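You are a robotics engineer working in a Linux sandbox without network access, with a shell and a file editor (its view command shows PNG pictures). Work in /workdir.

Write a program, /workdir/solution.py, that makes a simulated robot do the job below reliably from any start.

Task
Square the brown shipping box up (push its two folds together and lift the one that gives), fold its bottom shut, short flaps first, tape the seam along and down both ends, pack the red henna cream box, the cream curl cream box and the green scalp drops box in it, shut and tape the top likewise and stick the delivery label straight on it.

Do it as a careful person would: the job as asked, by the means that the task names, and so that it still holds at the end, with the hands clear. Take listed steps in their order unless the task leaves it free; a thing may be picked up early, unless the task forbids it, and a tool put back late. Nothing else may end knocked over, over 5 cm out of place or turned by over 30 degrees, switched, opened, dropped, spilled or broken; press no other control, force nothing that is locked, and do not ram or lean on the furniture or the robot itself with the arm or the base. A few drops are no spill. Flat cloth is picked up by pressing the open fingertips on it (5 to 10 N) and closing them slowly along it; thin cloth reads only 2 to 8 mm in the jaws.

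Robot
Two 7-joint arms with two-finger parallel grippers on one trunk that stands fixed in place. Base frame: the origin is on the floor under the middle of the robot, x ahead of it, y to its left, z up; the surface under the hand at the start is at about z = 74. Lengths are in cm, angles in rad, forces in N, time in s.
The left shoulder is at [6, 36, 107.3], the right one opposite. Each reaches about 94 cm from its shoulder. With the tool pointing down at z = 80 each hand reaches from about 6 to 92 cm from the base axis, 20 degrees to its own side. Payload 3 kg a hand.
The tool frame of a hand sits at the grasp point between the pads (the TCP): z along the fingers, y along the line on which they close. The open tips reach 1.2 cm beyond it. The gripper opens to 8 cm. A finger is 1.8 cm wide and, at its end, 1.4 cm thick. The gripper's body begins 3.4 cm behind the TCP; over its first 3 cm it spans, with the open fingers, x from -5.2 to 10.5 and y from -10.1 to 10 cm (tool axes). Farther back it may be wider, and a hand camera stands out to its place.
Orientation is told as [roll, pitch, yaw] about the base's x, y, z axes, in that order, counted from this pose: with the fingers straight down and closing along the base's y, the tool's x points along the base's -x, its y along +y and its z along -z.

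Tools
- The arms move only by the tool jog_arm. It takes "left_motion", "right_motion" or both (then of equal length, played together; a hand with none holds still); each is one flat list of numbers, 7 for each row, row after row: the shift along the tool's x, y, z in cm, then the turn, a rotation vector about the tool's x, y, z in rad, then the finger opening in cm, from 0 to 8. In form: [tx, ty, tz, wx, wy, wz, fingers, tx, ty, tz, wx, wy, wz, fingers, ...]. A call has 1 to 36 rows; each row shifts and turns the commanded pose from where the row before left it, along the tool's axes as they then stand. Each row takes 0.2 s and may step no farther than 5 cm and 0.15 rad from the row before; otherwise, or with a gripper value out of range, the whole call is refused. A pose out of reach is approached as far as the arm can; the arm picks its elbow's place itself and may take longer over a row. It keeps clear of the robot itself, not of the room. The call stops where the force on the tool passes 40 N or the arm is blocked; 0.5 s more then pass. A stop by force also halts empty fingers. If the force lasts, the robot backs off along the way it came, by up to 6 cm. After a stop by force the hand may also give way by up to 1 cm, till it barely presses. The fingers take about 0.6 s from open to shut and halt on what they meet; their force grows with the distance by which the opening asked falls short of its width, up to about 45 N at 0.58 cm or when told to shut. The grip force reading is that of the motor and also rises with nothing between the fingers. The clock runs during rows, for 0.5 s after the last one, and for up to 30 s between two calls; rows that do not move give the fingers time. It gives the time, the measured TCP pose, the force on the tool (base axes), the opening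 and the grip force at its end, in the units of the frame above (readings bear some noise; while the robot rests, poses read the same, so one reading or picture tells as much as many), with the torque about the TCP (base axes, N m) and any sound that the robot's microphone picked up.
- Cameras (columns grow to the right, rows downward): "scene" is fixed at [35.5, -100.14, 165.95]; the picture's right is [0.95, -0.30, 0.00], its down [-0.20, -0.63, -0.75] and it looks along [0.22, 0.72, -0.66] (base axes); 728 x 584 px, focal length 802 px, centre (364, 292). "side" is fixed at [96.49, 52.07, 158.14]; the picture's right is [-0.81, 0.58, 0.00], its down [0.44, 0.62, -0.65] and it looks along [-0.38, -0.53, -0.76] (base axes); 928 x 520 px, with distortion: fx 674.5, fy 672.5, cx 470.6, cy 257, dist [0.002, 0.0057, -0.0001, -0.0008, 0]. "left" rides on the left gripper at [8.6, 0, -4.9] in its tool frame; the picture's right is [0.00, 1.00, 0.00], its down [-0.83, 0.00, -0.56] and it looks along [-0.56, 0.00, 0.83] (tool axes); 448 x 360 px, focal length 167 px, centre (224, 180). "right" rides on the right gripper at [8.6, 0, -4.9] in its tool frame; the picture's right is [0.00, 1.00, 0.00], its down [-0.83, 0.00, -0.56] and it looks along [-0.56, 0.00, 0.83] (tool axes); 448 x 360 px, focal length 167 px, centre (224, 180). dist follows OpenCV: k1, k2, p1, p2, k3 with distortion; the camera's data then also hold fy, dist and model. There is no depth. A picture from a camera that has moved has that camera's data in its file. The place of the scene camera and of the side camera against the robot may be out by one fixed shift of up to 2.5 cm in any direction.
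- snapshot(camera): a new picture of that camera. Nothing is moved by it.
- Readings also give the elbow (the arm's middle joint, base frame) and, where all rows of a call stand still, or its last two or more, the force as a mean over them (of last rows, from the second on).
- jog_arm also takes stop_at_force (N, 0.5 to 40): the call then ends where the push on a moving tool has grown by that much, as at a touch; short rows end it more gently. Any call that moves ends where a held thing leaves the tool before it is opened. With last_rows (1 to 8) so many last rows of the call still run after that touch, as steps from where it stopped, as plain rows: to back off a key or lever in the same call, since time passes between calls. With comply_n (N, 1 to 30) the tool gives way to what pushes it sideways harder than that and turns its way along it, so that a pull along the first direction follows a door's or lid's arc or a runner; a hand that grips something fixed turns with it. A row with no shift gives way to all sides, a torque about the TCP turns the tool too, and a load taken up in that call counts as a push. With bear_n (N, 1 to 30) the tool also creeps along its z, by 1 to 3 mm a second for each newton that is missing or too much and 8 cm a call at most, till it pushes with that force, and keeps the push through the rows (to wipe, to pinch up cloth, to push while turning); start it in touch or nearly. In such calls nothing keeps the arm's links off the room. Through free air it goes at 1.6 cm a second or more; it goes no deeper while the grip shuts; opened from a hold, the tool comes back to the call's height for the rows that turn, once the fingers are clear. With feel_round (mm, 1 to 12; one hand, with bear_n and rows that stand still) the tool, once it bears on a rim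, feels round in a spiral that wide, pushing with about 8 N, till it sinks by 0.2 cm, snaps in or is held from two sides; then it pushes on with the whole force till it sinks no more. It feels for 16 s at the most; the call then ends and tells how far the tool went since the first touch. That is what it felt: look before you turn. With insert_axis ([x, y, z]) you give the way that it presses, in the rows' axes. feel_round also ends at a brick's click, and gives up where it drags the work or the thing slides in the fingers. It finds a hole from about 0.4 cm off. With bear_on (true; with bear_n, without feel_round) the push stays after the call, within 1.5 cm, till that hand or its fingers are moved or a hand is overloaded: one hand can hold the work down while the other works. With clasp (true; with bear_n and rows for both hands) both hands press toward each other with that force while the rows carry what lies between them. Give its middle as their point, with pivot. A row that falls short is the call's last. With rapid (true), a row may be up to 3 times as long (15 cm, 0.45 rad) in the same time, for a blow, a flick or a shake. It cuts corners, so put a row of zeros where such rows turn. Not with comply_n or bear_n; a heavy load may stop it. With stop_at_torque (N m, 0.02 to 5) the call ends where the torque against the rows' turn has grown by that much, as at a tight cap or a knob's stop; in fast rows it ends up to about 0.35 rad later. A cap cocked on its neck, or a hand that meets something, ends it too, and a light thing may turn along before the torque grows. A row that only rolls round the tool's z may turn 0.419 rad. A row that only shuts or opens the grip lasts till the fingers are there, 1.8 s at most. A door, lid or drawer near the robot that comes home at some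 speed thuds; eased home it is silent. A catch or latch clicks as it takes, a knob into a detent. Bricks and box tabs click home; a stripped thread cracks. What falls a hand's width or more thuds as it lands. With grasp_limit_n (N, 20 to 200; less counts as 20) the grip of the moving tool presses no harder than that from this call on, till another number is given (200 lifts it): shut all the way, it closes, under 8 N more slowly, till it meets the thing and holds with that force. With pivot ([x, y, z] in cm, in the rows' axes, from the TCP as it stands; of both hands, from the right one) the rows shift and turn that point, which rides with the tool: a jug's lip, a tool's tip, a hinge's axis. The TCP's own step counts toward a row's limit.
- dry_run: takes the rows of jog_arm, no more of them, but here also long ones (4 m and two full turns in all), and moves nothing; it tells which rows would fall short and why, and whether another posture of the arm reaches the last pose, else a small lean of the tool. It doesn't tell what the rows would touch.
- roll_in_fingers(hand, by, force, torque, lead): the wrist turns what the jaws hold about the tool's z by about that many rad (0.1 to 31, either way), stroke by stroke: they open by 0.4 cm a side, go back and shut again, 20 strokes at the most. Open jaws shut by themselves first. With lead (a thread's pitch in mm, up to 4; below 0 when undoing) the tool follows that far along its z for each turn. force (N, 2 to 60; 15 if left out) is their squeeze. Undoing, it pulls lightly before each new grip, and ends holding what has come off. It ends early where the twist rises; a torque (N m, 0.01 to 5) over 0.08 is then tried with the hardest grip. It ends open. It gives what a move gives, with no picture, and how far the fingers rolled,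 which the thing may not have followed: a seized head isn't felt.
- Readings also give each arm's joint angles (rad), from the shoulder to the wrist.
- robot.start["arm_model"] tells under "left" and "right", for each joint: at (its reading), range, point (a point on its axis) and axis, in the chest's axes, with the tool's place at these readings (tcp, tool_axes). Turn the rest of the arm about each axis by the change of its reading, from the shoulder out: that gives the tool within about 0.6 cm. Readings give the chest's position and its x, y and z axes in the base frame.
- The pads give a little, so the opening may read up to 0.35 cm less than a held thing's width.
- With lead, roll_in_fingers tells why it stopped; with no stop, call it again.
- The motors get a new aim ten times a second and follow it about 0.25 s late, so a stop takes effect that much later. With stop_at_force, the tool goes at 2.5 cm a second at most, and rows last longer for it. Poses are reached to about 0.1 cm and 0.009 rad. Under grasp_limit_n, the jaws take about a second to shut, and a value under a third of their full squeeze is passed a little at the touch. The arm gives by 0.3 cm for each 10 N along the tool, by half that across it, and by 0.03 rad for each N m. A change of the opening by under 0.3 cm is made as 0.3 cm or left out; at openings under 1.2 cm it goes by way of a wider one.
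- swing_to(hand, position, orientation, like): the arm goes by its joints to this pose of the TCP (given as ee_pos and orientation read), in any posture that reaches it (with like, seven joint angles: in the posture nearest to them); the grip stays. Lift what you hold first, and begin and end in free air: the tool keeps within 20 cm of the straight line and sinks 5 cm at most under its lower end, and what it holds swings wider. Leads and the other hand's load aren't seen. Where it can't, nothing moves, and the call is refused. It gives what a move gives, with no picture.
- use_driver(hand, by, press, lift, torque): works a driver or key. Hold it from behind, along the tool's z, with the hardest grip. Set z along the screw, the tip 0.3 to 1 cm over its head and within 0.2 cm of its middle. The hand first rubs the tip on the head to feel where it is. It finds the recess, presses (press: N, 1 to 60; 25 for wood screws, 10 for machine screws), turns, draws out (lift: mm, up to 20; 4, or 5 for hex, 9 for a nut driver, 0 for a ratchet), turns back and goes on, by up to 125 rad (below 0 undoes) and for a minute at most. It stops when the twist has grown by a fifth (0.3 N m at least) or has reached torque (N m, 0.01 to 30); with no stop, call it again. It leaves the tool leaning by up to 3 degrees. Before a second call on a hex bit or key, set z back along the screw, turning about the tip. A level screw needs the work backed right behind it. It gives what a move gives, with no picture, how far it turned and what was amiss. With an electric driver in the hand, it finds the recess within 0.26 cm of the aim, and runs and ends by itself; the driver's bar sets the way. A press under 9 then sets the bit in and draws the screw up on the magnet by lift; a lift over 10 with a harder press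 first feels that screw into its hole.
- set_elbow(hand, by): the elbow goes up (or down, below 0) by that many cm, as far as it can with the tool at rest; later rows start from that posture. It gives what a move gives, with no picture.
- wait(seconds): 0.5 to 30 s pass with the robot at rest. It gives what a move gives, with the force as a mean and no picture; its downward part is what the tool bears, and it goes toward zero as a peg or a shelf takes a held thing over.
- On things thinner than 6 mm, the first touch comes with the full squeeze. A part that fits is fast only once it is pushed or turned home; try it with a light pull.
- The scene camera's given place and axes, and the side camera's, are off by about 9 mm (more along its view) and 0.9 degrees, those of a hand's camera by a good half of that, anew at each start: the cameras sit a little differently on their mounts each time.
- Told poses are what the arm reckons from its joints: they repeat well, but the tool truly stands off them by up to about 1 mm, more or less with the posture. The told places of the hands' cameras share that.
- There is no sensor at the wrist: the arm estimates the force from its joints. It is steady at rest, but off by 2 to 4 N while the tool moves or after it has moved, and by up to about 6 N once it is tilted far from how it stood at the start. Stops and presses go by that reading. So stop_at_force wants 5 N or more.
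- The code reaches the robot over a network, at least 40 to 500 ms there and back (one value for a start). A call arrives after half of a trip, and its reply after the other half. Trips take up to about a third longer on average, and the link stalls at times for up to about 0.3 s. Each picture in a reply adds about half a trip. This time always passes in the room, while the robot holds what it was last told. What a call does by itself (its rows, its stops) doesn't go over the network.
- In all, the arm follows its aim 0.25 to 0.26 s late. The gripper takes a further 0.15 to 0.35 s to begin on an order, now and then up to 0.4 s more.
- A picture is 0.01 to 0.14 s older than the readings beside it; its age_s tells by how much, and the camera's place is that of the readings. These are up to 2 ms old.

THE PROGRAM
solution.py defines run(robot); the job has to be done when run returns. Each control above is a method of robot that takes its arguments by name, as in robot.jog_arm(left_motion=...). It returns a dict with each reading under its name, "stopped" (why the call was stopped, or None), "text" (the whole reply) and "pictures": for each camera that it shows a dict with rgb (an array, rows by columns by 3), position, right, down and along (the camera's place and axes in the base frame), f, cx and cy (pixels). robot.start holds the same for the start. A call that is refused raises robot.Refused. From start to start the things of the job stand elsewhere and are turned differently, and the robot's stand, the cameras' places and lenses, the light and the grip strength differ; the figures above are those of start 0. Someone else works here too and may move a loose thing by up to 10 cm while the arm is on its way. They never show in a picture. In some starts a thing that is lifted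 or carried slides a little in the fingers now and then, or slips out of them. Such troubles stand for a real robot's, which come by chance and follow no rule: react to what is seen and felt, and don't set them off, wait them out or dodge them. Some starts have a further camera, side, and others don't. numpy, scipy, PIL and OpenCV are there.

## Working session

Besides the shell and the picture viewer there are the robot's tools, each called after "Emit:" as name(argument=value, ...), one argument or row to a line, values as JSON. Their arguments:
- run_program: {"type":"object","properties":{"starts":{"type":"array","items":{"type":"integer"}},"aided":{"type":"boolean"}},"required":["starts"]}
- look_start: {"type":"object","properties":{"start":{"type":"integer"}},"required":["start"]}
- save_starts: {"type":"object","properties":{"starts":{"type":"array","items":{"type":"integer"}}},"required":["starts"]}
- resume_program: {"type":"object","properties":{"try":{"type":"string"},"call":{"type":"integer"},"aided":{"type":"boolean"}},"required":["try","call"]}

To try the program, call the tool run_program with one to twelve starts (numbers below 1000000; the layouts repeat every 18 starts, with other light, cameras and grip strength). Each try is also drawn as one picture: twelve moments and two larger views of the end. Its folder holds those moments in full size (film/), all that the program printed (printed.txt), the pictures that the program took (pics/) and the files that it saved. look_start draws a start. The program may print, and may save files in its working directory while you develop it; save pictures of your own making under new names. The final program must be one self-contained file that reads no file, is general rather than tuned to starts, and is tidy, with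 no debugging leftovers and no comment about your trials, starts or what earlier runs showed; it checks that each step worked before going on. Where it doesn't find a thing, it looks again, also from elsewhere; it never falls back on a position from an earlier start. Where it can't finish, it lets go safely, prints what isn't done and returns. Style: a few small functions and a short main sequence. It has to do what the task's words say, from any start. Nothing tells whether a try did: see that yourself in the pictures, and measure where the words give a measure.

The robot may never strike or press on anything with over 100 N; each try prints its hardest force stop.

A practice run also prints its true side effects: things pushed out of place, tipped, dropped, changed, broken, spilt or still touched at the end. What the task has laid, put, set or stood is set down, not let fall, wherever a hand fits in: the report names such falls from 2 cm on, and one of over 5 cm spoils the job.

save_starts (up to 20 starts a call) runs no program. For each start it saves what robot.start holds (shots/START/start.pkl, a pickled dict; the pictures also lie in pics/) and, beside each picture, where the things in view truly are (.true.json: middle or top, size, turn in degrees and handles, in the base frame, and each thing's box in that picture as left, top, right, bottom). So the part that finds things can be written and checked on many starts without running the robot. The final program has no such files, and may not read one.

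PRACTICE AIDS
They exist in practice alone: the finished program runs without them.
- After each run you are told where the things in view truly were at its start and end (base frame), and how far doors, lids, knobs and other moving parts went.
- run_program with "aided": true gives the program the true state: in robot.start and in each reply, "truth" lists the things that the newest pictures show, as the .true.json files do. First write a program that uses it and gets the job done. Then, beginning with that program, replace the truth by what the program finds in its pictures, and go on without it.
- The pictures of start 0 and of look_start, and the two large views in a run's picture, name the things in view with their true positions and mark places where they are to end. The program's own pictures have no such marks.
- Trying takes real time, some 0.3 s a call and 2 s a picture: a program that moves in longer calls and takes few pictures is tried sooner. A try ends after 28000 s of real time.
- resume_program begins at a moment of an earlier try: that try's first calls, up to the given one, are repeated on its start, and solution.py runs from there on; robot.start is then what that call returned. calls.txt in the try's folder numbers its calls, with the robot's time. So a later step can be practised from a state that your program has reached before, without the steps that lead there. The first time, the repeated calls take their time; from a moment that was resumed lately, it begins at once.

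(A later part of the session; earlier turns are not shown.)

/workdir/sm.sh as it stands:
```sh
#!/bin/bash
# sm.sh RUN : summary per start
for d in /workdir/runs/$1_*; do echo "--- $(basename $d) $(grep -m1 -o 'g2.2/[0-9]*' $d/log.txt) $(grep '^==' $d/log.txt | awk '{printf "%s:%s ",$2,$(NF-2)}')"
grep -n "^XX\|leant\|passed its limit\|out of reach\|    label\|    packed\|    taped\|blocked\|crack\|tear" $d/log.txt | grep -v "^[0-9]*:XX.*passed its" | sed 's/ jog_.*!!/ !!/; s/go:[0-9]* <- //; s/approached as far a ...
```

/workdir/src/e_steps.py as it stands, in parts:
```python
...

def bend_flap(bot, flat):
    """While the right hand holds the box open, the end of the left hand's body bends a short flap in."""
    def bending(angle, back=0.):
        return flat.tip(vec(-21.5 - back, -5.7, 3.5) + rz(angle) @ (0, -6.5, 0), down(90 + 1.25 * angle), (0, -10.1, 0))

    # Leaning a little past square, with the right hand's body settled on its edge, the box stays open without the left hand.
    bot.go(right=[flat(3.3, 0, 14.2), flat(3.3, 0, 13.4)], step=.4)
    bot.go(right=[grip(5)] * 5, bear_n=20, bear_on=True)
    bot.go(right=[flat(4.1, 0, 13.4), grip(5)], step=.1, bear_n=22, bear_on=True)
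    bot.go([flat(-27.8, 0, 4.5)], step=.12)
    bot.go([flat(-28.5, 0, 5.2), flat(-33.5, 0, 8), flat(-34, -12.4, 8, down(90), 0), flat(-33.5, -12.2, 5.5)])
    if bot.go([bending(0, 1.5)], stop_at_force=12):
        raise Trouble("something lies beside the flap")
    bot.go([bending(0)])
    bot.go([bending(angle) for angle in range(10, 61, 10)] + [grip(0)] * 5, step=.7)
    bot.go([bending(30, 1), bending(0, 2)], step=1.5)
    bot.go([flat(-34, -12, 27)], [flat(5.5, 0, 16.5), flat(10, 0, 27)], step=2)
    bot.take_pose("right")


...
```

Emit:
run_program(
  starts=[131,150,152,161,165,166,175,178],
  aided=true,
)

```text
start 131: the program ran to its end; ended at 865 s after 465 calls; force stops 0; side effects: none; picture: runs/096_start131/film.png
truly, at the start (base frame, cm): brown shipping box middle [61.1, -17.3, 74.2], turned -90.0 degrees; red henna cream box middle [50.0, 9.5, 75.8], turned 6.0 degrees; brown shipping box inside top [56.6, -17.4, 82.8], turned -90.0 degrees; cream curl cream box middle [69.6, 15.2, 75.9], turned 118.0 degrees; green scalp drops box middle [64.4, 30.7, 75.8], turned 115.0 degrees; delivery label middle [85.9, 1.9, 81.5], turned -88.0 degrees; brown shipping box left bottom flap middle [52.0, -13.9, 74.9], turned to 0.0 degrees (shut 90.0, open 0.0); brown shipping box front bottom flap middle [51.7, -17.4, 74.2], turned to 0.0 degrees (shut 90.0, open 0.0); brown shipping box back bottom flap middle [51.8, -34.4, 75.2], turned to 0.0 degrees (shut 90.0, open 0.0); brown shipping box left wall middle [61.0, -13.8, 74.9], turned to 2.0 degrees (shut 90.0, open 0.0); brown shipping box back wall middle [61.2, -34.3, 75.2], turned to 178.0 degrees (shut 90.0, open 0.0); brown shipping box right bottom flap middle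 [52.2, -37.9, 74.5], turned to -0.0 degrees (shut 90.0, open 0.0); brown shipping box right wall middle [61.2, -37.8, 74.5], turned to 2.0 degrees (shut 90.0, open 0.0); brown shipping box left top flap middle [70.0, -13.7, 74.9], turned to 0.0 degrees (shut 90.0, open 0.0); brown shipping box front top flap middle [70.4, -17.2, 74.2], turned to 0.0 degrees (shut 90.0, open 0.0); brown shipping box back top flap middle [70.6, -34.2, 75.2], turned to 0.0 degrees (shut 90.0, open 0.0)
truly, at the end (base frame, cm): brown shipping box middle [60.0, -23.0, 79.2], turned -151.0 degrees; red henna cream box middle [55.5, -15.3, 80.1], turned 31.0 degrees; brown shipping box inside top [55.7, -15.5, 74.8], turned -151.0 degrees; cream curl cream box middle [57.5, -14.1, 76.5], turned -152.0 degrees; green scalp drops box middle [53.0, -16.9, 76.4], turned -151.0 degrees; delivery label middle [57.8, -19.1, 84.5], turned -60.0 degrees; brown shipping box right top flap middle [48.7, -19.3, 83.9], turned to 90.0 degrees (shut 90.0, open 0.0); brown shipping box front top flap middle [57.9, -19.3, 84.3], turned to 90.2 degrees (shut 90.0, open 0.0); brown shipping box right wall middle [45.0, -21.5, 79.2], turned to 88.9 degrees (shut 90.0, open 0.0); brown shipping box back top flap middle [53.3, -11.8, 84.3], turned to 90.2 degrees (shut 90.0, open 0.0); brown shipping box back wall middle [51.2, -8.1, 79.2], turned to 91.1 degrees (shut 90.0, open 0.0); brown shipping box right bottom flap middle [48.7, -19.3, 74.5], turned to 89.7 degrees (shut 90.0, open 0.0)
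truly, parts that move: brown shipping box left bottom flap turns from 90 (shut) to 0 (open) degrees: 0 at the start, 0 to 143.9 on the way, 89.7 at the end; brown shipping box front bottom flap turns from 90 (shut) to 0 (open) degrees: 0 at the start, -4.8 to 90.5 on the way, 90 at the end; brown shipping box back bottom flap turns from 90 (shut) to 0 (open) degrees: 0 at the start, -3.2 to 90.6 on the way, 90 at the end; brown shipping box left wall turns from 90 (shut) to 0 (open) degrees: 2 at the start, 2 to 96.9 on the way, 88.9 at the end; brown shipping box back wall turns from 90 (shut) to 0 (open) degrees: 178 at the start, 83.1 to 178 on the way, 91.1 at the end; brown shipping box right bottom flap turns from 90 (shut) to 0 (open) degrees: -0 at the start, -0 to 147.8 on the way, 89.7 at the end; brown shipping box right wall turns from 90 (shut) to 0 (open) degrees: 2 at the start, 2 to 96.9 on the way, 88.9 at the end; brown shipping box left top flap turns from 90 (shut) to 0 (open) degrees: 0 at the start, -1.5 to 148.8 on the way, 90 at the end
step 1 call 25 trouble: the red slipped out of the hand
step 9 call 285 trouble: the red slipped out of the hand
done 465 864.8

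start 150: the program ran to its end; ended at 1023 s after 528 calls; force stops 1, the hardest at 47 N; side effects: none; picture: runs/096_start150/film.png
truly, at the start (base frame, cm): red henna cream box middle [67.5, -5.2, 75.8], turned -112.0 degrees; brown shipping box inside top [73.9, -28.3, 82.8], turned 165.0 degrees; cream curl cream box middle [52.9, 6.6, 75.9], turned 174.0 degrees; green scalp drops box middle [58.5, 23.1, 75.8], turned 142.0 degrees; delivery label middle [80.2, 2.8, 81.5], turned -93.0 degrees; brown shipping box back wall middle [56.4, -28.3, 75.2], turned to 178.0 degrees (shut 90.0, open 0.0); brown shipping box right bottom flap middle [55.2, -18.7, 74.5], turned to -0.0 degrees (shut 90.0, open 0.0); brown shipping box back bottom flap middle [58.7, -19.2, 75.2], turned to 0.0 degrees (shut 90.0, open 0.0); brown shipping box right top flap middle [50.7, -36.1, 74.5], turned to -0.0 degrees (shut 90.0, open 0.0); brown shipping box back top flap middle [54.0, -37.4, 75.2], turned to 0.0 degrees (shut 90.0, open 0.0); label feeder middle [82.8, 2.6, 77.7], turned -93.0 degrees; brown shipping box front bottom flap middle [75.2, -23.5, 74.2], turned to 0.0 degrees (shut 90.0, open 0.0); brown shipping box front top flap middle [70.4, -41.7, 74.2], turned to 0.0 degrees (shut 90.0, open 0.0); brown shipping box left wall middle [76.2, -33.5, 74.9], turned to 2.0 degrees (shut 90.0, open 0.0); brown shipping box left bottom flap middle [78.5, -24.8, 74.9], turned to 0.0 degrees (shut 90.0, open 0.0); brown shipping box left top flap middle [73.9, -42.2, 74.9], turned to 0.0 degrees (shut 90.0, open 0.0)
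truly, at the end (base frame, cm): brown shipping box middle [57.9, -24.7, 79.2], turned -156.0 degrees; red henna cream box middle [54.3, -16.6, 80.1], turned 25.0 degrees; brown shipping box inside top [54.3, -16.8, 74.8], turned -156.0 degrees; cream curl cream box middle [56.2, -15.7, 76.5], turned -158.0 degrees; green scalp drops box middle [51.5, -17.9, 76.4], turned -156.0 degrees; delivery label middle [56.5, -20.4, 84.5], turned -65.0 degrees; brown shipping box right top flap middle [47.0, -20.0, 83.9], turned to 89.9 degrees (shut 90.0, open 0.0); brown shipping box front top flap middle [56.1, -20.8, 84.3], turned to 90.2 degrees (shut 90.0, open 0.0); brown shipping box right wall middle [43.1, -21.9, 79.2], turned to 88.9 degrees (shut 90.0, open 0.0); red tape gun middle [71.5, -58.8, 76.9], turned 31.0 degrees; brown shipping box back top flap middle [52.3, -13.0, 84.3], turned to 90.2 degrees (shut 90.0, open 0.0); brown shipping box left top flap middle [61.4, -13.7, 83.9], turned to 89.9 degrees (shut 90.0, open 0.0); brown shipping box front bottom flap middle [56.1, -20.8, 74.2], turned to 90.0 degrees (shut 90.0, open 0.0); brown shipping box back wall middle [50.5, -9.0, 79.2], turned to 91.1 degrees (shut 90.0, open 0.0)
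truly, parts that move: brown shipping box back wall turns from 90 (shut) to 0 (open) degrees: 178 at the start, 79 to 178 on the way, 91.1 at the end; brown shipping box right bottom flap turns from 90 (shut) to 0 (open) degrees: -0 at the start, -0 to 146.8 on the way, 89.7 at the end; brown shipping box back bottom flap turns from 90 (shut) to 0 (open) degrees: 0 at the start, -7.6 to 90.4 on the way, 90 at the end; brown shipping box right top flap turns from 90 (shut) to 0 (open) degrees: -0 at the start, -0 to 145.2 on the way, 89.9 at the end; brown shipping box back top flap turns from 90 (shut) to 0 (open) degrees: 0 at the start, -0.4 to 90.3 on the way, 90.2 at the end; brown shipping box front bottom flap turns from 90 (shut) to 0 (open) degrees: 0 at the start, -4.3 to 90.4 on the way, 90 at the end; brown shipping box front top flap turns from 90 (shut) to 0 (open) degrees: 0 at the start, 0 to 90.3 on the way, 90.2 at the end; brown shipping box left wall turns from 90 (shut) to 0 (open) degrees: 2 at the start, 2 to 101 on the way, 88.9 at the end
step 1 call 25 trouble: the cream slipped out of the hand
step 2 call 116 trouble: stopped in row 10 (right hand): the force on the tool passed its limit at 47 N (the readings are from after the stop); the commanded pose is now the measured one
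step 11 call 424 trouble: the gun slipped out of the hand
done 528 1022.7

start 152: the program ran to its end; ended at 843 s after 456 calls; force stops 0; side effects: none; picture: runs/096_start152/film.png
truly, at the start (base frame, cm): red henna cream box middle [77.5, 14.9, 75.8], turned -92.0 degrees; brown shipping box inside top [60.0, -21.5, 82.8], turned -142.0 degrees; cream curl cream box middle [63.4, -0.2, 75.9], turned -105.0 degrees; green scalp drops box middle [59.2, 12.4, 75.8], turned 29.0 degrees; delivery label middle [89.0, -1.4, 81.5], turned -66.0 degrees; brown shipping box back bottom flap middle [43.6, -28.2, 75.2], turned to 0.0 degrees (shut 90.0, open 0.0); brown shipping box right bottom flap middle [41.1, -30.7, 74.5], turned to -0.0 degrees (shut 90.0, open 0.0); brown shipping box back wall middle [49.5, -35.6, 75.2], turned to 178.0 degrees (shut 90.0, open 0.0); brown shipping box front bottom flap middle [57.0, -17.7, 74.2], turned to 0.0 degrees (shut 90.0, open 0.0); brown shipping box left bottom flap middle [60.0, -15.8, 74.9], turned to 0.0 degrees (shut 90.0, open 0.0); brown shipping box right wall middle [46.7, -37.8, 74.5], turned to 2.0 degrees (shut 90.0, open 0.0); brown shipping box left wall middle [65.5, -22.9, 74.9], turned to 2.0 degrees (shut 90.0, open 0.0); brown shipping box back top flap middle [55.3, -42.9, 75.2], turned to 0.0 degrees (shut 90.0, open 0.0); brown shipping box right top flap middle [52.3, -44.8, 74.5], turned to -0.0 degrees (shut 90.0, open 0.0); brown shipping box front top flap middle [68.6, -32.4, 74.2], turned to 0.0 degrees (shut 90.0, open 0.0); brown shipping box left top flap middle [71.1, -29.9, 74.9], turned to 0.0 degrees (shut 90.0, open 0.0)
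truly, at the end (base frame, cm): brown shipping box middle [49.3, -24.2, 79.2], turned 159.0 degrees; red henna cream box middle [52.4, -16.0, 80.1], turned 160.0 degrees; brown shipping box inside top [52.5, -16.1, 74.8], turned 159.0 degrees; cream curl cream box middle [54.5, -16.5, 76.5], turned 159.0 degrees; green scalp drops box middle [49.6, -14.6, 76.4], turned -22.0 degrees; delivery label middle [51.4, -19.4, 84.5], turned -111.0 degrees; brown shipping box front top flap middle [50.9, -20.1, 84.3], turned to 90.2 degrees (shut 90.0, open 0.0); brown shipping box left top flap middle [59.6, -18.9, 83.9], turned to 89.9 degrees (shut 90.0, open 0.0); brown shipping box right top flap middle [45.0, -13.1, 83.9], turned to 89.9 degrees (shut 90.0, open 0.0); brown shipping box left wall middle [63.7, -20.4, 79.2], turned to 88.7 degrees (shut 90.0, open 0.0); red tape gun middle [72.7, -62.0, 76.9], turned 11.0 degrees; brown shipping box back top flap middle [53.7, -11.9, 84.3], turned to 90.2 degrees (shut 90.0, open 0.0); brown shipping box front bottom flap middle [50.9, -20.1, 74.2], turned to 90.0 degrees (shut 90.0, open 0.0); brown shipping box back wall middle [55.3, -7.8, 79.2], turned to 91.3 degrees (shut 90.0, open 0.0)
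truly, parts that move: brown shipping box back bottom flap turns from 90 (shut) to 0 (open) degrees: 0 at the start, -7.9 to 90.5 on the way, 90 at the end; brown shipping box right bottom flap turns from 90 (shut) to 0 (open) degrees: -0 at the start, -0 to 146.1 on the way, 89.7 at the end; brown shipping box back wall turns from 90 (shut) to 0 (open) degrees: 178 at the start, 79.6 to 178 on the way, 91.3 at the end; brown shipping box front bottom flap turns from 90 (shut) to 0 (open) degrees: 0 at the start, -4.4 to 90.4 on the way, 90 at the end; brown shipping box left bottom flap turns from 90 (shut) to 0 (open) degrees: 0 at the start, 0 to 149.1 on the way, 89.7 at the end; brown shipping box right wall turns from 90 (shut) to 0 (open) degrees: 2 at the start, 2 to 100.4 on the way, 88.7 at the end; brown shipping box left wall turns from 90 (shut) to 0 (open) degrees: 2 at the start, 2 to 100.5 on the way, 88.7 at the end; brown shipping box back top flap turns from 90 (shut) to 0 (open) degrees: 0 at the start, -1.5 to 90.3 on the way, 90.2 at the end
step 7 call 231 trouble: the green slipped out of the hand
done 456 843.1

start 161: the program ran to its end; ended at 859 s after 398 calls; force stops 0; side effects: none; picture: runs/096_start161/film.png
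truly, at the start (base frame, cm): brown shipping box middle [51.9, -19.2, 74.2], turned -79.0 degrees; red henna cream box middle [60.0, 1.6, 75.8], turned -78.0 degrees; brown shipping box inside top [47.5, -20.0, 82.8], turned -79.0 degrees; cream curl cream box middle [61.8, 16.0, 75.9], turned -104.0 degrees; green scalp drops box middle [55.6, 29.2, 75.8], turned -158.0 degrees; delivery label middle [79.0, 4.9, 81.5], turned -64.0 degrees; brown shipping box back wall middle [55.2, -35.8, 75.2], turned to 178.0 degrees (shut 90.0, open 0.0); brown shipping box back top flap middle [64.4, -34.0, 75.2], turned to 0.0 degrees (shut 90.0, open 0.0); brown shipping box front top flap middle [61.1, -17.4, 74.2], turned to 0.0 degrees (shut 90.0, open 0.0); brown shipping box right top flap middle [64.7, -37.5, 74.5], turned to -0.0 degrees (shut 90.0, open 0.0); brown shipping box right wall middle [55.9, -39.3, 74.5], turned to 2.0 degrees (shut 90.0, open 0.0); brown shipping box left top flap middle [60.1, -14.0, 74.9], turned to 0.0 degrees (shut 90.0, open 0.0); brown shipping box left wall middle [51.3, -15.7, 74.9], turned to 2.0 degrees (shut 90.0, open 0.0); brown shipping box back bottom flap middle [46.0, -37.6, 75.2], turned to 0.0 degrees (shut 90.0, open 0.0); brown shipping box front bottom flap middle [42.7, -21.0, 74.2], turned to 0.0 degrees (shut 90.0, open 0.0); brown shipping box right bottom flap middle [47.0, -41.0, 74.5], turned to -0.0 degrees (shut 90.0, open 0.0)
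truly, at the end (base frame, cm): brown shipping box middle [53.2, -26.6, 79.2], turned 170.0 degrees; red henna cream box middle [54.6, -18.0, 80.1], turned 171.0 degrees; brown shipping box inside top [54.8, -18.1, 74.8], turned 170.0 degrees; cream curl cream box middle [56.9, -18.3, 76.5], turned 168.0 degrees; green scalp drops box middle [51.6, -17.3, 76.4], turned 169.0 degrees; delivery label middle [53.8, -22.1, 84.5], turned -100.0 degrees; red tape gun middle [56.5, -57.9, 76.9], turned 17.0 degrees; brown shipping box front top flap middle [54.0, -22.4, 84.3], turned to 90.2 degrees (shut 90.0, open 0.0); brown shipping box right top flap middle [46.8, -16.5, 83.9], turned to 89.9 degrees (shut 90.0, open 0.0); brown shipping box left top flap middle [62.3, -19.5, 83.9], turned to 89.9 degrees (shut 90.0, open 0.0); brown shipping box back top flap middle [55.2, -13.7, 84.3], turned to 90.2 degrees (shut 90.0, open 0.0); brown shipping box front bottom flap middle [54.0, -22.4, 74.2], turned to 90.0 degrees (shut 90.0, open 0.0); brown shipping box right wall middle [42.6, -15.9, 79.2], turned to 88.7 degrees (shut 90.0, open 0.0); brown shipping box left wall middle [66.6, -20.2, 79.2], turned to 88.7 degrees (shut 90.0, open 0.0)
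truly, parts that move: brown shipping box back wall turns from 90 (shut) to 0 (open) degrees: 178 at the start, 79.7 to 178 on the way, 91.3 at the end; brown shipping box back top flap turns from 90 (shut) to 0 (open) degrees: 0 at the start, -1.7 to 90.3 on the way, 90.2 at the end; brown shipping box front top flap turns from 90 (shut) to 0 (open) degrees: 0 at the start, 0 to 90.3 on the way, 90.2 at the end; brown shipping box right top flap turns from 90 (shut) to 0 (open) degrees: -0 at the start, -0 to 147.9 on the way, 89.9 at the end; brown shipping box right wall turns from 90 (shut) to 0 (open) degrees: 2 at the start, 2 to 100.3 on the way, 88.7 at the end; brown shipping box left top flap turns from 90 (shut) to 0 (open) degrees: 0 at the start, -0.2 to 146.4 on the way, 89.9 at the end; brown shipping box left wall turns from 90 (shut) to 0 (open) degrees: 2 at the start, 2 to 100.3 on the way, 88.7 at the end; brown shipping box back bottom flap turns from 90 (shut) to 0 (open) degrees: 0 at the start, -7.7 to 90.4 on the way, 90 at the end
done 398 859.2

start 165: the program ran to its end; ended at 988 s after 444 calls; force stops 0; side effects: none; picture: runs/096_start165/film.png
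truly, at the start (base frame, cm): brown shipping box middle [62.7, -14.7, 74.2], turned -169.0 degrees; red henna cream box middle [58.5, 1.8, 75.8], turned -82.0 degrees; brown shipping box inside top [61.9, -10.3, 82.8], turned -169.0 degrees; cream curl cream box middle [47.7, 14.0, 75.9], turned 38.0 degrees; green scalp drops box middle [67.9, 13.2, 75.8], turned 25.0 degrees; delivery label middle [77.9, 1.1, 81.5], turned -84.0 degrees; brown shipping box back wall middle [46.1, -18.0, 75.2], turned to 178.0 degrees (shut 90.0, open 0.0); brown shipping box back top flap middle [47.9, -27.2, 75.2], turned to 0.0 degrees (shut 90.0, open 0.0); brown shipping box right wall middle [42.6, -18.6, 74.5], turned to 2.0 degrees (shut 90.0, open 0.0); brown shipping box right top flap middle [44.4, -27.5, 74.5], turned to -0.0 degrees (shut 90.0, open 0.0); brown shipping box back bottom flap middle [44.3, -8.8, 75.2], turned to 0.0 degrees (shut 90.0, open 0.0); brown shipping box front top flap middle [64.5, -23.9, 74.2], turned to 0.0 degrees (shut 90.0, open 0.0); brown shipping box right bottom flap middle [40.9, -9.8, 74.5], turned to -0.0 degrees (shut 90.0, open 0.0); brown shipping box left wall middle [66.2, -14.0, 74.9], turned to 2.0 degrees (shut 90.0, open 0.0); brown shipping box left top flap middle [67.9, -22.9, 74.9], turned to 0.0 degrees (shut 90.0, open 0.0); label feeder middle [80.5, 1.4, 77.7], turned -84.0 degrees
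truly, at the end (base frame, cm): brown shipping box middle [54.5, -28.1, 79.2], turned -171.0 degrees; red henna cream box middle [53.1, -19.4, 80.1], turned -170.0 degrees; brown shipping box inside top [53.1, -19.5, 74.8], turned -171.0 degrees; cream curl cream box middle [55.2, -18.8, 76.5], turned 9.0 degrees; green scalp drops box middle [50.2, -20.0, 76.4], turned 10.0 degrees; delivery label middle [54.0, -23.4, 84.5], turned -81.0 degrees; brown shipping box front top flap middle [53.8, -23.8, 84.3], turned to 90.2 degrees (shut 90.0, open 0.0); brown shipping box right top flap middle [45.2, -20.7, 83.9], turned to 89.9 degrees (shut 90.0, open 0.0); brown shipping box right wall middle [41.0, -21.5, 79.2], turned to 89.0 degrees (shut 90.0, open 0.0); brown shipping box left top flap middle [60.8, -18.4, 83.9], turned to 89.9 degrees (shut 90.0, open 0.0); brown shipping box back top flap middle [52.2, -15.3, 84.3], turned to 90.2 degrees (shut 90.0, open 0.0); brown shipping box front bottom flap middle [53.8, -23.8, 74.2], turned to 90.0 degrees (shut 90.0, open 0.0)
truly, parts that move: brown shipping box back wall turns from 90 (shut) to 0 (open) degrees: 178 at the start, 80.8 to 178 on the way, 91 at the end; brown shipping box back top flap turns from 90 (shut) to 0 (open) degrees: 0 at the start, -0.9 to 90.3 on the way, 90.2 at the end; brown shipping box right wall turns from 90 (shut) to 0 (open) degrees: 2 at the start, 2 to 99.2 on the way, 89 at the end; brown shipping box right top flap turns from 90 (shut) to 0 (open) degrees: -0 at the start, -0 to 144.2 on the way, 89.9 at the end; brown shipping box back bottom flap turns from 90 (shut) to 0 (open) degrees: 0 at the start, -7.3 to 90.5 on the way, 90 at the end; brown shipping box front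 top flap turns from 90 (shut) to 0 (open) degrees: 0 at the start, -0.1 to 90.3 on the way, 90.2 at the end; brown shipping box right bottom flap turns from 90 (shut) to 0 (open) degrees: -0 at the start, -0 to 149.2 on the way, 89.7 at the end; brown shipping box left wall turns from 90 (shut) to 0 (open) degrees: 2 at the start, 2 to 99.3 on the way, 89 at the end
done 444 988.1

start 166: the program ran to its end; ended at 1536 s after 670 calls; force stops 0; side effects: none; picture: runs/096_start166/film.png
truly, at the start (base frame, cm): brown shipping box middle [52.5, -19.5, 74.2], turned -83.0 degrees; red henna cream box middle [68.3, -2.9, 75.8], turned -109.0 degrees; brown shipping box inside top [48.1, -20.1, 82.8], turned -83.0 degrees; cream curl cream box middle [67.8, 8.6, 75.9], turned -68.0 degrees; green scalp drops box middle [67.1, 22.6, 75.8], turned -128.0 degrees; delivery label middle [82.6, -3.8, 81.5], turned -72.0 degrees; brown shipping box front bottom flap middle [43.2, -20.7, 74.2], turned to 0.0 degrees (shut 90.0, open 0.0); brown shipping box back bottom flap middle [45.4, -37.5, 75.2], turned to 0.0 degrees (shut 90.0, open 0.0); brown shipping box left bottom flap middle [43.2, -17.1, 74.9], turned to 0.0 degrees (shut 90.0, open 0.0); brown shipping box back wall middle [54.7, -36.4, 75.2], turned to 178.0 degrees (shut 90.0, open 0.0); brown shipping box left wall middle [52.1, -16.0, 74.9], turned to 2.0 degrees (shut 90.0, open 0.0); brown shipping box right bottom flap middle [46.2, -41.0, 74.5], turned to -0.0 degrees (shut 90.0, open 0.0); brown shipping box right wall middle [55.1, -39.9, 74.5], turned to 2.0 degrees (shut 90.0, open 0.0); brown shipping box front top flap middle [61.8, -18.3, 74.2], turned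 to 0.0 degrees (shut 90.0, open 0.0); brown shipping box left top flap middle [61.0, -14.9, 74.9], turned to 0.0 degrees (shut 90.0, open 0.0); brown shipping box back top flap middle [64.0, -35.2, 75.2], turned to 0.0 degrees (shut 90.0, open 0.0)
truly, at the end (base frame, cm): brown shipping box middle [51.4, -25.5, 79.2], turned -162.0 degrees; red henna cream box middle [48.9, -17.0, 80.1], turned -161.0 degrees; brown shipping box inside top [48.7, -17.3, 74.8], turned -162.0 degrees; cream curl cream box middle [50.6, -16.1, 76.5], turned 17.0 degrees; green scalp drops box middle [45.9, -18.2, 76.4], turned -161.0 degrees; delivery label middle [49.7, -21.2, 84.5], turned -72.0 degrees; brown shipping box front top flap middle [50.0, -21.4, 84.3], turned to 90.2 degrees (shut 90.0, open 0.0); red tape gun middle [60.3, -62.7, 76.9], turned 19.0 degrees; brown shipping box right top flap middle [41.1, -19.8, 83.9], turned to 89.9 degrees (shut 90.0, open 0.0); brown shipping box right wall middle [37.0, -21.1, 79.2], turned to 89.6 degrees (shut 90.0, open 0.0); brown shipping box left top flap middle [56.1, -14.9, 83.9], turned to 89.9 degrees (shut 90.0, open 0.0); brown shipping box back top flap middle [47.2, -13.2, 84.3], turned to 90.2 degrees (shut 90.0, open 0.0); brown shipping box front bottom flap middle [50.0, -21.4, 74.2], turned to 90.0 degrees (shut 90.0, open 0.0); brown shipping box right bottom flap middle [41.1, -19.8, 74.5], turned to 89.7 degrees (shut 90.0, open 0.0); brown shipping box back wall middle [45.8, -9.1, 79.2], turned to 90.4 degrees (shut 90.0, open 0.0)
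truly, parts that move: brown shipping box front bottom flap turns from 90 (shut) to 0 (open) degrees: 0 at the start, -4.3 to 90.1 on the way, 90 at the end; brown shipping box back bottom flap turns from 90 (shut) to 0 (open) degrees: 0 at the start, -7.1 to 90.3 on the way, 90 at the end; brown shipping box left bottom flap turns from 90 (shut) to 0 (open) degrees: 0 at the start, 0 to 144.9 on the way, 89.7 at the end; brown shipping box back wall turns from 90 (shut) to 0 (open) degrees: 178 at the start, 80.3 to 178 on the way, 90.4 at the end; brown shipping box left wall turns from 90 (shut) to 0 (open) degrees: 2 at the start, 2 to 99.7 on the way, 89.6 at the end; brown shipping box right bottom flap turns from 90 (shut) to 0 (open) degrees: -0 at the start, -0 to 144.8 on the way, 89.7 at the end; brown shipping box right wall turns from 90 (shut) to 0 (open) degrees: 2 at the start, 2 to 99.7 on the way, 89.6 at the end; brown shipping box front top flap turns from 90 (shut) to 0 (open) degrees: 0 at the start, -3.3 to 90.3 on the way, 90.2 at the end
step 9 call 278 trouble: the red slipped out of the hand
step 11 call 389 trouble: the gun slipped out of the hand
step 13 call 551 trouble: the gun slipped out of the hand
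step 13 call 587 trouble: the gun slipped out of the hand
done 670 1535.6

start 175: the program ran to its end; ended at 909 s after 436 calls; force stops 0; side effects: none; picture: runs/096_start175/film.png
truly, at the start (base frame, cm): brown shipping box middle [59.2, -21.9, 74.2], turned -1.0 degrees; red henna cream box middle [48.0, 1.5, 75.8], turned 91.0 degrees; brown shipping box inside top [59.1, -26.3, 82.8], turned -1.0 degrees; cream curl cream box middle [72.3, 10.1, 75.9], turned -93.0 degrees; green scalp drops box middle [50.0, 19.4, 75.8], turned -23.0 degrees; delivery label middle [68.7, -0.6, 81.5], turned -88.0 degrees; brown shipping box left bottom flap middle [55.6, -30.8, 74.9], turned to 0.0 degrees (shut 90.0, open 0.0); brown shipping box left wall middle [55.7, -21.8, 74.9], turned to 2.0 degrees (shut 90.0, open 0.0); brown shipping box front bottom flap middle [59.1, -31.2, 74.2], turned to 0.0 degrees (shut 90.0, open 0.0); brown shipping box left top flap middle [55.8, -12.8, 74.9], turned to 0.0 degrees (shut 90.0, open 0.0); label feeder middle [71.3, -0.4, 77.7], turned -88.0 degrees; brown shipping box front top flap middle [59.3, -12.5, 74.2], turned to 0.0 degrees (shut 90.0, open 0.0); brown shipping box back bottom flap middle [76.1, -31.5, 75.2], turned to 0.0 degrees (shut 90.0, open 0.0); brown shipping box back wall middle [76.2, -22.1, 75.2], turned to 178.0 degrees (shut 90.0, open 0.0); brown shipping box back top flap middle [76.3, -12.7, 75.2], turned to 0.0 degrees (shut 90.0, open 0.0)
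truly, at the end (base frame, cm): brown shipping box middle [51.2, -31.7, 79.2], turned 174.0 degrees; brown shipping box inside top [52.0, -23.1, 74.8], turned 174.0 degrees; cream curl cream box middle [54.3, -23.0, 76.5], turned 172.0 degrees; green scalp drops box middle [49.0, -22.7, 76.4], turned -5.0 degrees; delivery label middle [52.2, -27.3, 84.5], turned -96.0 degrees; brown shipping box front top flap middle [51.6, -27.4, 84.3], turned to 90.2 degrees (shut 90.0, open 0.0); brown shipping box right top flap middle [44.1, -22.2, 83.9], turned to 89.9 degrees (shut 90.0, open 0.0); brown shipping box left top flap middle [59.7, -23.9, 83.9], turned to 89.9 degrees (shut 90.0, open 0.0); brown shipping box back top flap middle [52.2, -18.7, 84.3], turned to 90.2 degrees (shut 90.0, open 0.0); brown shipping box right wall middle [39.8, -21.9, 79.2], turned to 89.0 degrees (shut 90.0, open 0.0); brown shipping box front bottom flap middle [51.6, -27.4, 74.2], turned to 90.0 degrees (shut 90.0, open 0.0); brown shipping box left wall middle [64.0, -24.2, 79.2], turned to 89.0 degrees (shut 90.0, open 0.0); brown shipping box left bottom flap middle [59.7, -23.9, 74.5], turned to 89.7 degrees (shut 90.0, open 0.0); red tape gun middle [72.0, -62.3, 76.9], turned 3.0 degrees; brown shipping box back wall middle [52.6, -14.4, 79.2], turned to 91.0 degrees (shut 90.0, open 0.0); brown shipping box back bottom flap middle [52.2, -18.7, 74.2], turned to 90.0 degrees (shut 90.0, open 0.0)
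truly, parts that move: brown shipping box left bottom flap turns from 90 (shut) to 0 (open) degrees: 0 at the start, 0 to 146 on the way, 89.7 at the end; brown shipping box left wall turns from 90 (shut) to 0 (open) degrees: 2 at the start, 2 to 100.3 on the way, 89 at the end; brown shipping box front bottom flap turns from 90 (shut) to 0 (open) degrees: 0 at the start, -3.9 to 90.3 on the way, 90 at the end; brown shipping box left top flap turns from 90 (shut) to 0 (open) degrees: 0 at the start, -1.6 to 148.6 on the way, 89.9 at the end; brown shipping box front top flap turns from 90 (shut) to 0 (open) degrees: 0 at the start, -3.2 to 90.3 on the way, 90.2 at the end; brown shipping box back bottom flap turns from 90 (shut) to 0 (open) degrees: 0 at the start, -8.3 to 90.5 on the way, 90 at the end; brown shipping box back wall turns from 90 (shut) to 0 (open) degrees: 178 at the start, 79.8 to 178 on the way, 91 at the end; brown shipping box back top flap turns from 90 (shut) to 0 (open) degrees: 0 at the start, -1.5 to 90.3 on the way, 90.2 at the end
done 436 908.8

start 178: the program ran to its end; ended at 1715 s after 941 calls; force stops 1, the hardest at 60 N; side effects: none; picture: runs/096_start178/film.png
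truly, at the start (base frame, cm): brown shipping box middle [67.2, -32.0, 74.2], turned -72.0 degrees; red henna cream box middle [61.1, -10.7, 75.8], turned -95.0 degrees; brown shipping box inside top [63.0, -33.4, 82.8], turned -72.0 degrees; cream curl cream box middle [57.1, 3.3, 75.9], turned -81.0 degrees; green scalp drops box middle [77.8, 7.4, 75.8], turned -11.0 degrees; delivery label middle [86.2, -8.3, 81.5], turned -78.0 degrees; brown shipping box front bottom flap middle [58.3, -34.9, 74.2], turned to 0.0 degrees (shut 90.0, open 0.0); brown shipping box left bottom flap middle [57.5, -31.5, 74.9], turned to 0.0 degrees (shut 90.0, open 0.0); brown shipping box back bottom flap middle [63.6, -51.1, 75.2], turned to 0.0 degrees (shut 90.0, open 0.0); brown shipping box left wall middle [66.1, -28.7, 74.9], turned to 2.0 degrees (shut 90.0, open 0.0); brown shipping box right bottom flap middle [65.1, -54.3, 74.5], turned to -0.0 degrees (shut 90.0, open 0.0); brown shipping box back wall middle [72.5, -48.1, 75.2], turned to 178.0 degrees (shut 90.0, open 0.0); brown shipping box right wall middle [73.6, -51.5, 74.5], turned to 2.0 degrees (shut 90.0, open 0.0); brown shipping box left top flap middle [74.6, -25.9, 74.9], turned to 0.0 degrees (shut 90.0, open 0.0); brown shipping box front top flap middle [76.1, -29.1, 74.2], turned to 0.0 degrees (shut 90.0, open 0.0); brown shipping box back top flap middle [81.4, -45.2, 75.2], turned to 0.0 degrees (shut 90.0, open 0.0)
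truly, at the end (base frame, cm): brown shipping box middle [52.6, -26.6, 79.2], turned -167.0 degrees; red henna cream box middle [50.5, -18.0, 80.1], turned -166.0 degrees; brown shipping box inside top [50.6, -18.1, 74.8], turned -167.0 degrees; cream curl cream box middle [52.7, -17.3, 76.5], turned -166.0 degrees; green scalp drops box middle [47.6, -18.8, 76.4], turned 13.0 degrees; delivery label middle [51.4, -22.1, 84.5], turned -77.0 degrees; brown shipping box front top flap middle [51.6, -22.4, 84.3], turned to 90.2 degrees (shut 90.0, open 0.0); brown shipping box right top flap middle [42.8, -19.9, 83.9], turned to 89.9 degrees (shut 90.0, open 0.0); brown shipping box right wall middle [38.6, -20.9, 79.2], turned to 89.4 degrees (shut 90.0, open 0.0); brown shipping box left top flap middle [58.2, -16.4, 83.9], turned to 89.9 degrees (shut 90.0, open 0.0); brown shipping box back top flap middle [49.5, -13.9, 84.3], turned to 90.2 degrees (shut 90.0, open 0.0); brown shipping box front bottom flap middle [51.6, -22.4, 74.2], turned to 90.0 degrees (shut 90.0, open 0.0); red tape gun middle [67.6, -69.6, 76.9], turned -9.0 degrees
truly, parts that move: brown shipping box front bottom flap turns from 90 (shut) to 0 (open) degrees: 0 at the start, -4.3 to 90.3 on the way, 90 at the end; brown shipping box left bottom flap turns from 90 (shut) to 0 (open) degrees: 0 at the start, 0 to 144.5 on the way, 89.7 at the end; brown shipping box back bottom flap turns from 90 (shut) to 0 (open) degrees: 0 at the start, -6.9 to 90.4 on the way, 90 at the end; brown shipping box left wall turns from 90 (shut) to 0 (open) degrees: 2 at the start, 2 to 99.5 on the way, 89.4 at the end; brown shipping box right bottom flap turns from 90 (shut) to 0 (open) degrees: -0 at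 the start, -0 to 145.3 on the way, 89.8 at the end; brown shipping box back wall turns from 90 (shut) to 0 (open) degrees: 178 at the start, 80.5 to 178 on the way, 90.6 at the end; brown shipping box right wall turns from 90 (shut) to 0 (open) degrees: 2 at the start, 2 to 99.5 on the way, 89.4 at the end; brown shipping box left top flap turns from 90 (shut) to 0 (open) degrees: 0 at the start, -0.7 to 147.7 on the way, 89.9 at the end
step 2 call 88 trouble: stopped in row 9 (right hand): the force on the tool passed its limit at 60 N (the readings are from after the stop); the commanded pose is now the measured one
step 9 call 325 trouble: the red slipped out of the hand
step 9 call 365 trouble: the red slipped out of the hand
step 11 call 461 trouble: the gun slipped out of the hand
step 11 call 584 trouble: the gun slipped out of the hand
step 11 call 745 trouble: the gun slipped out of the hand
done 941 1715.0
```

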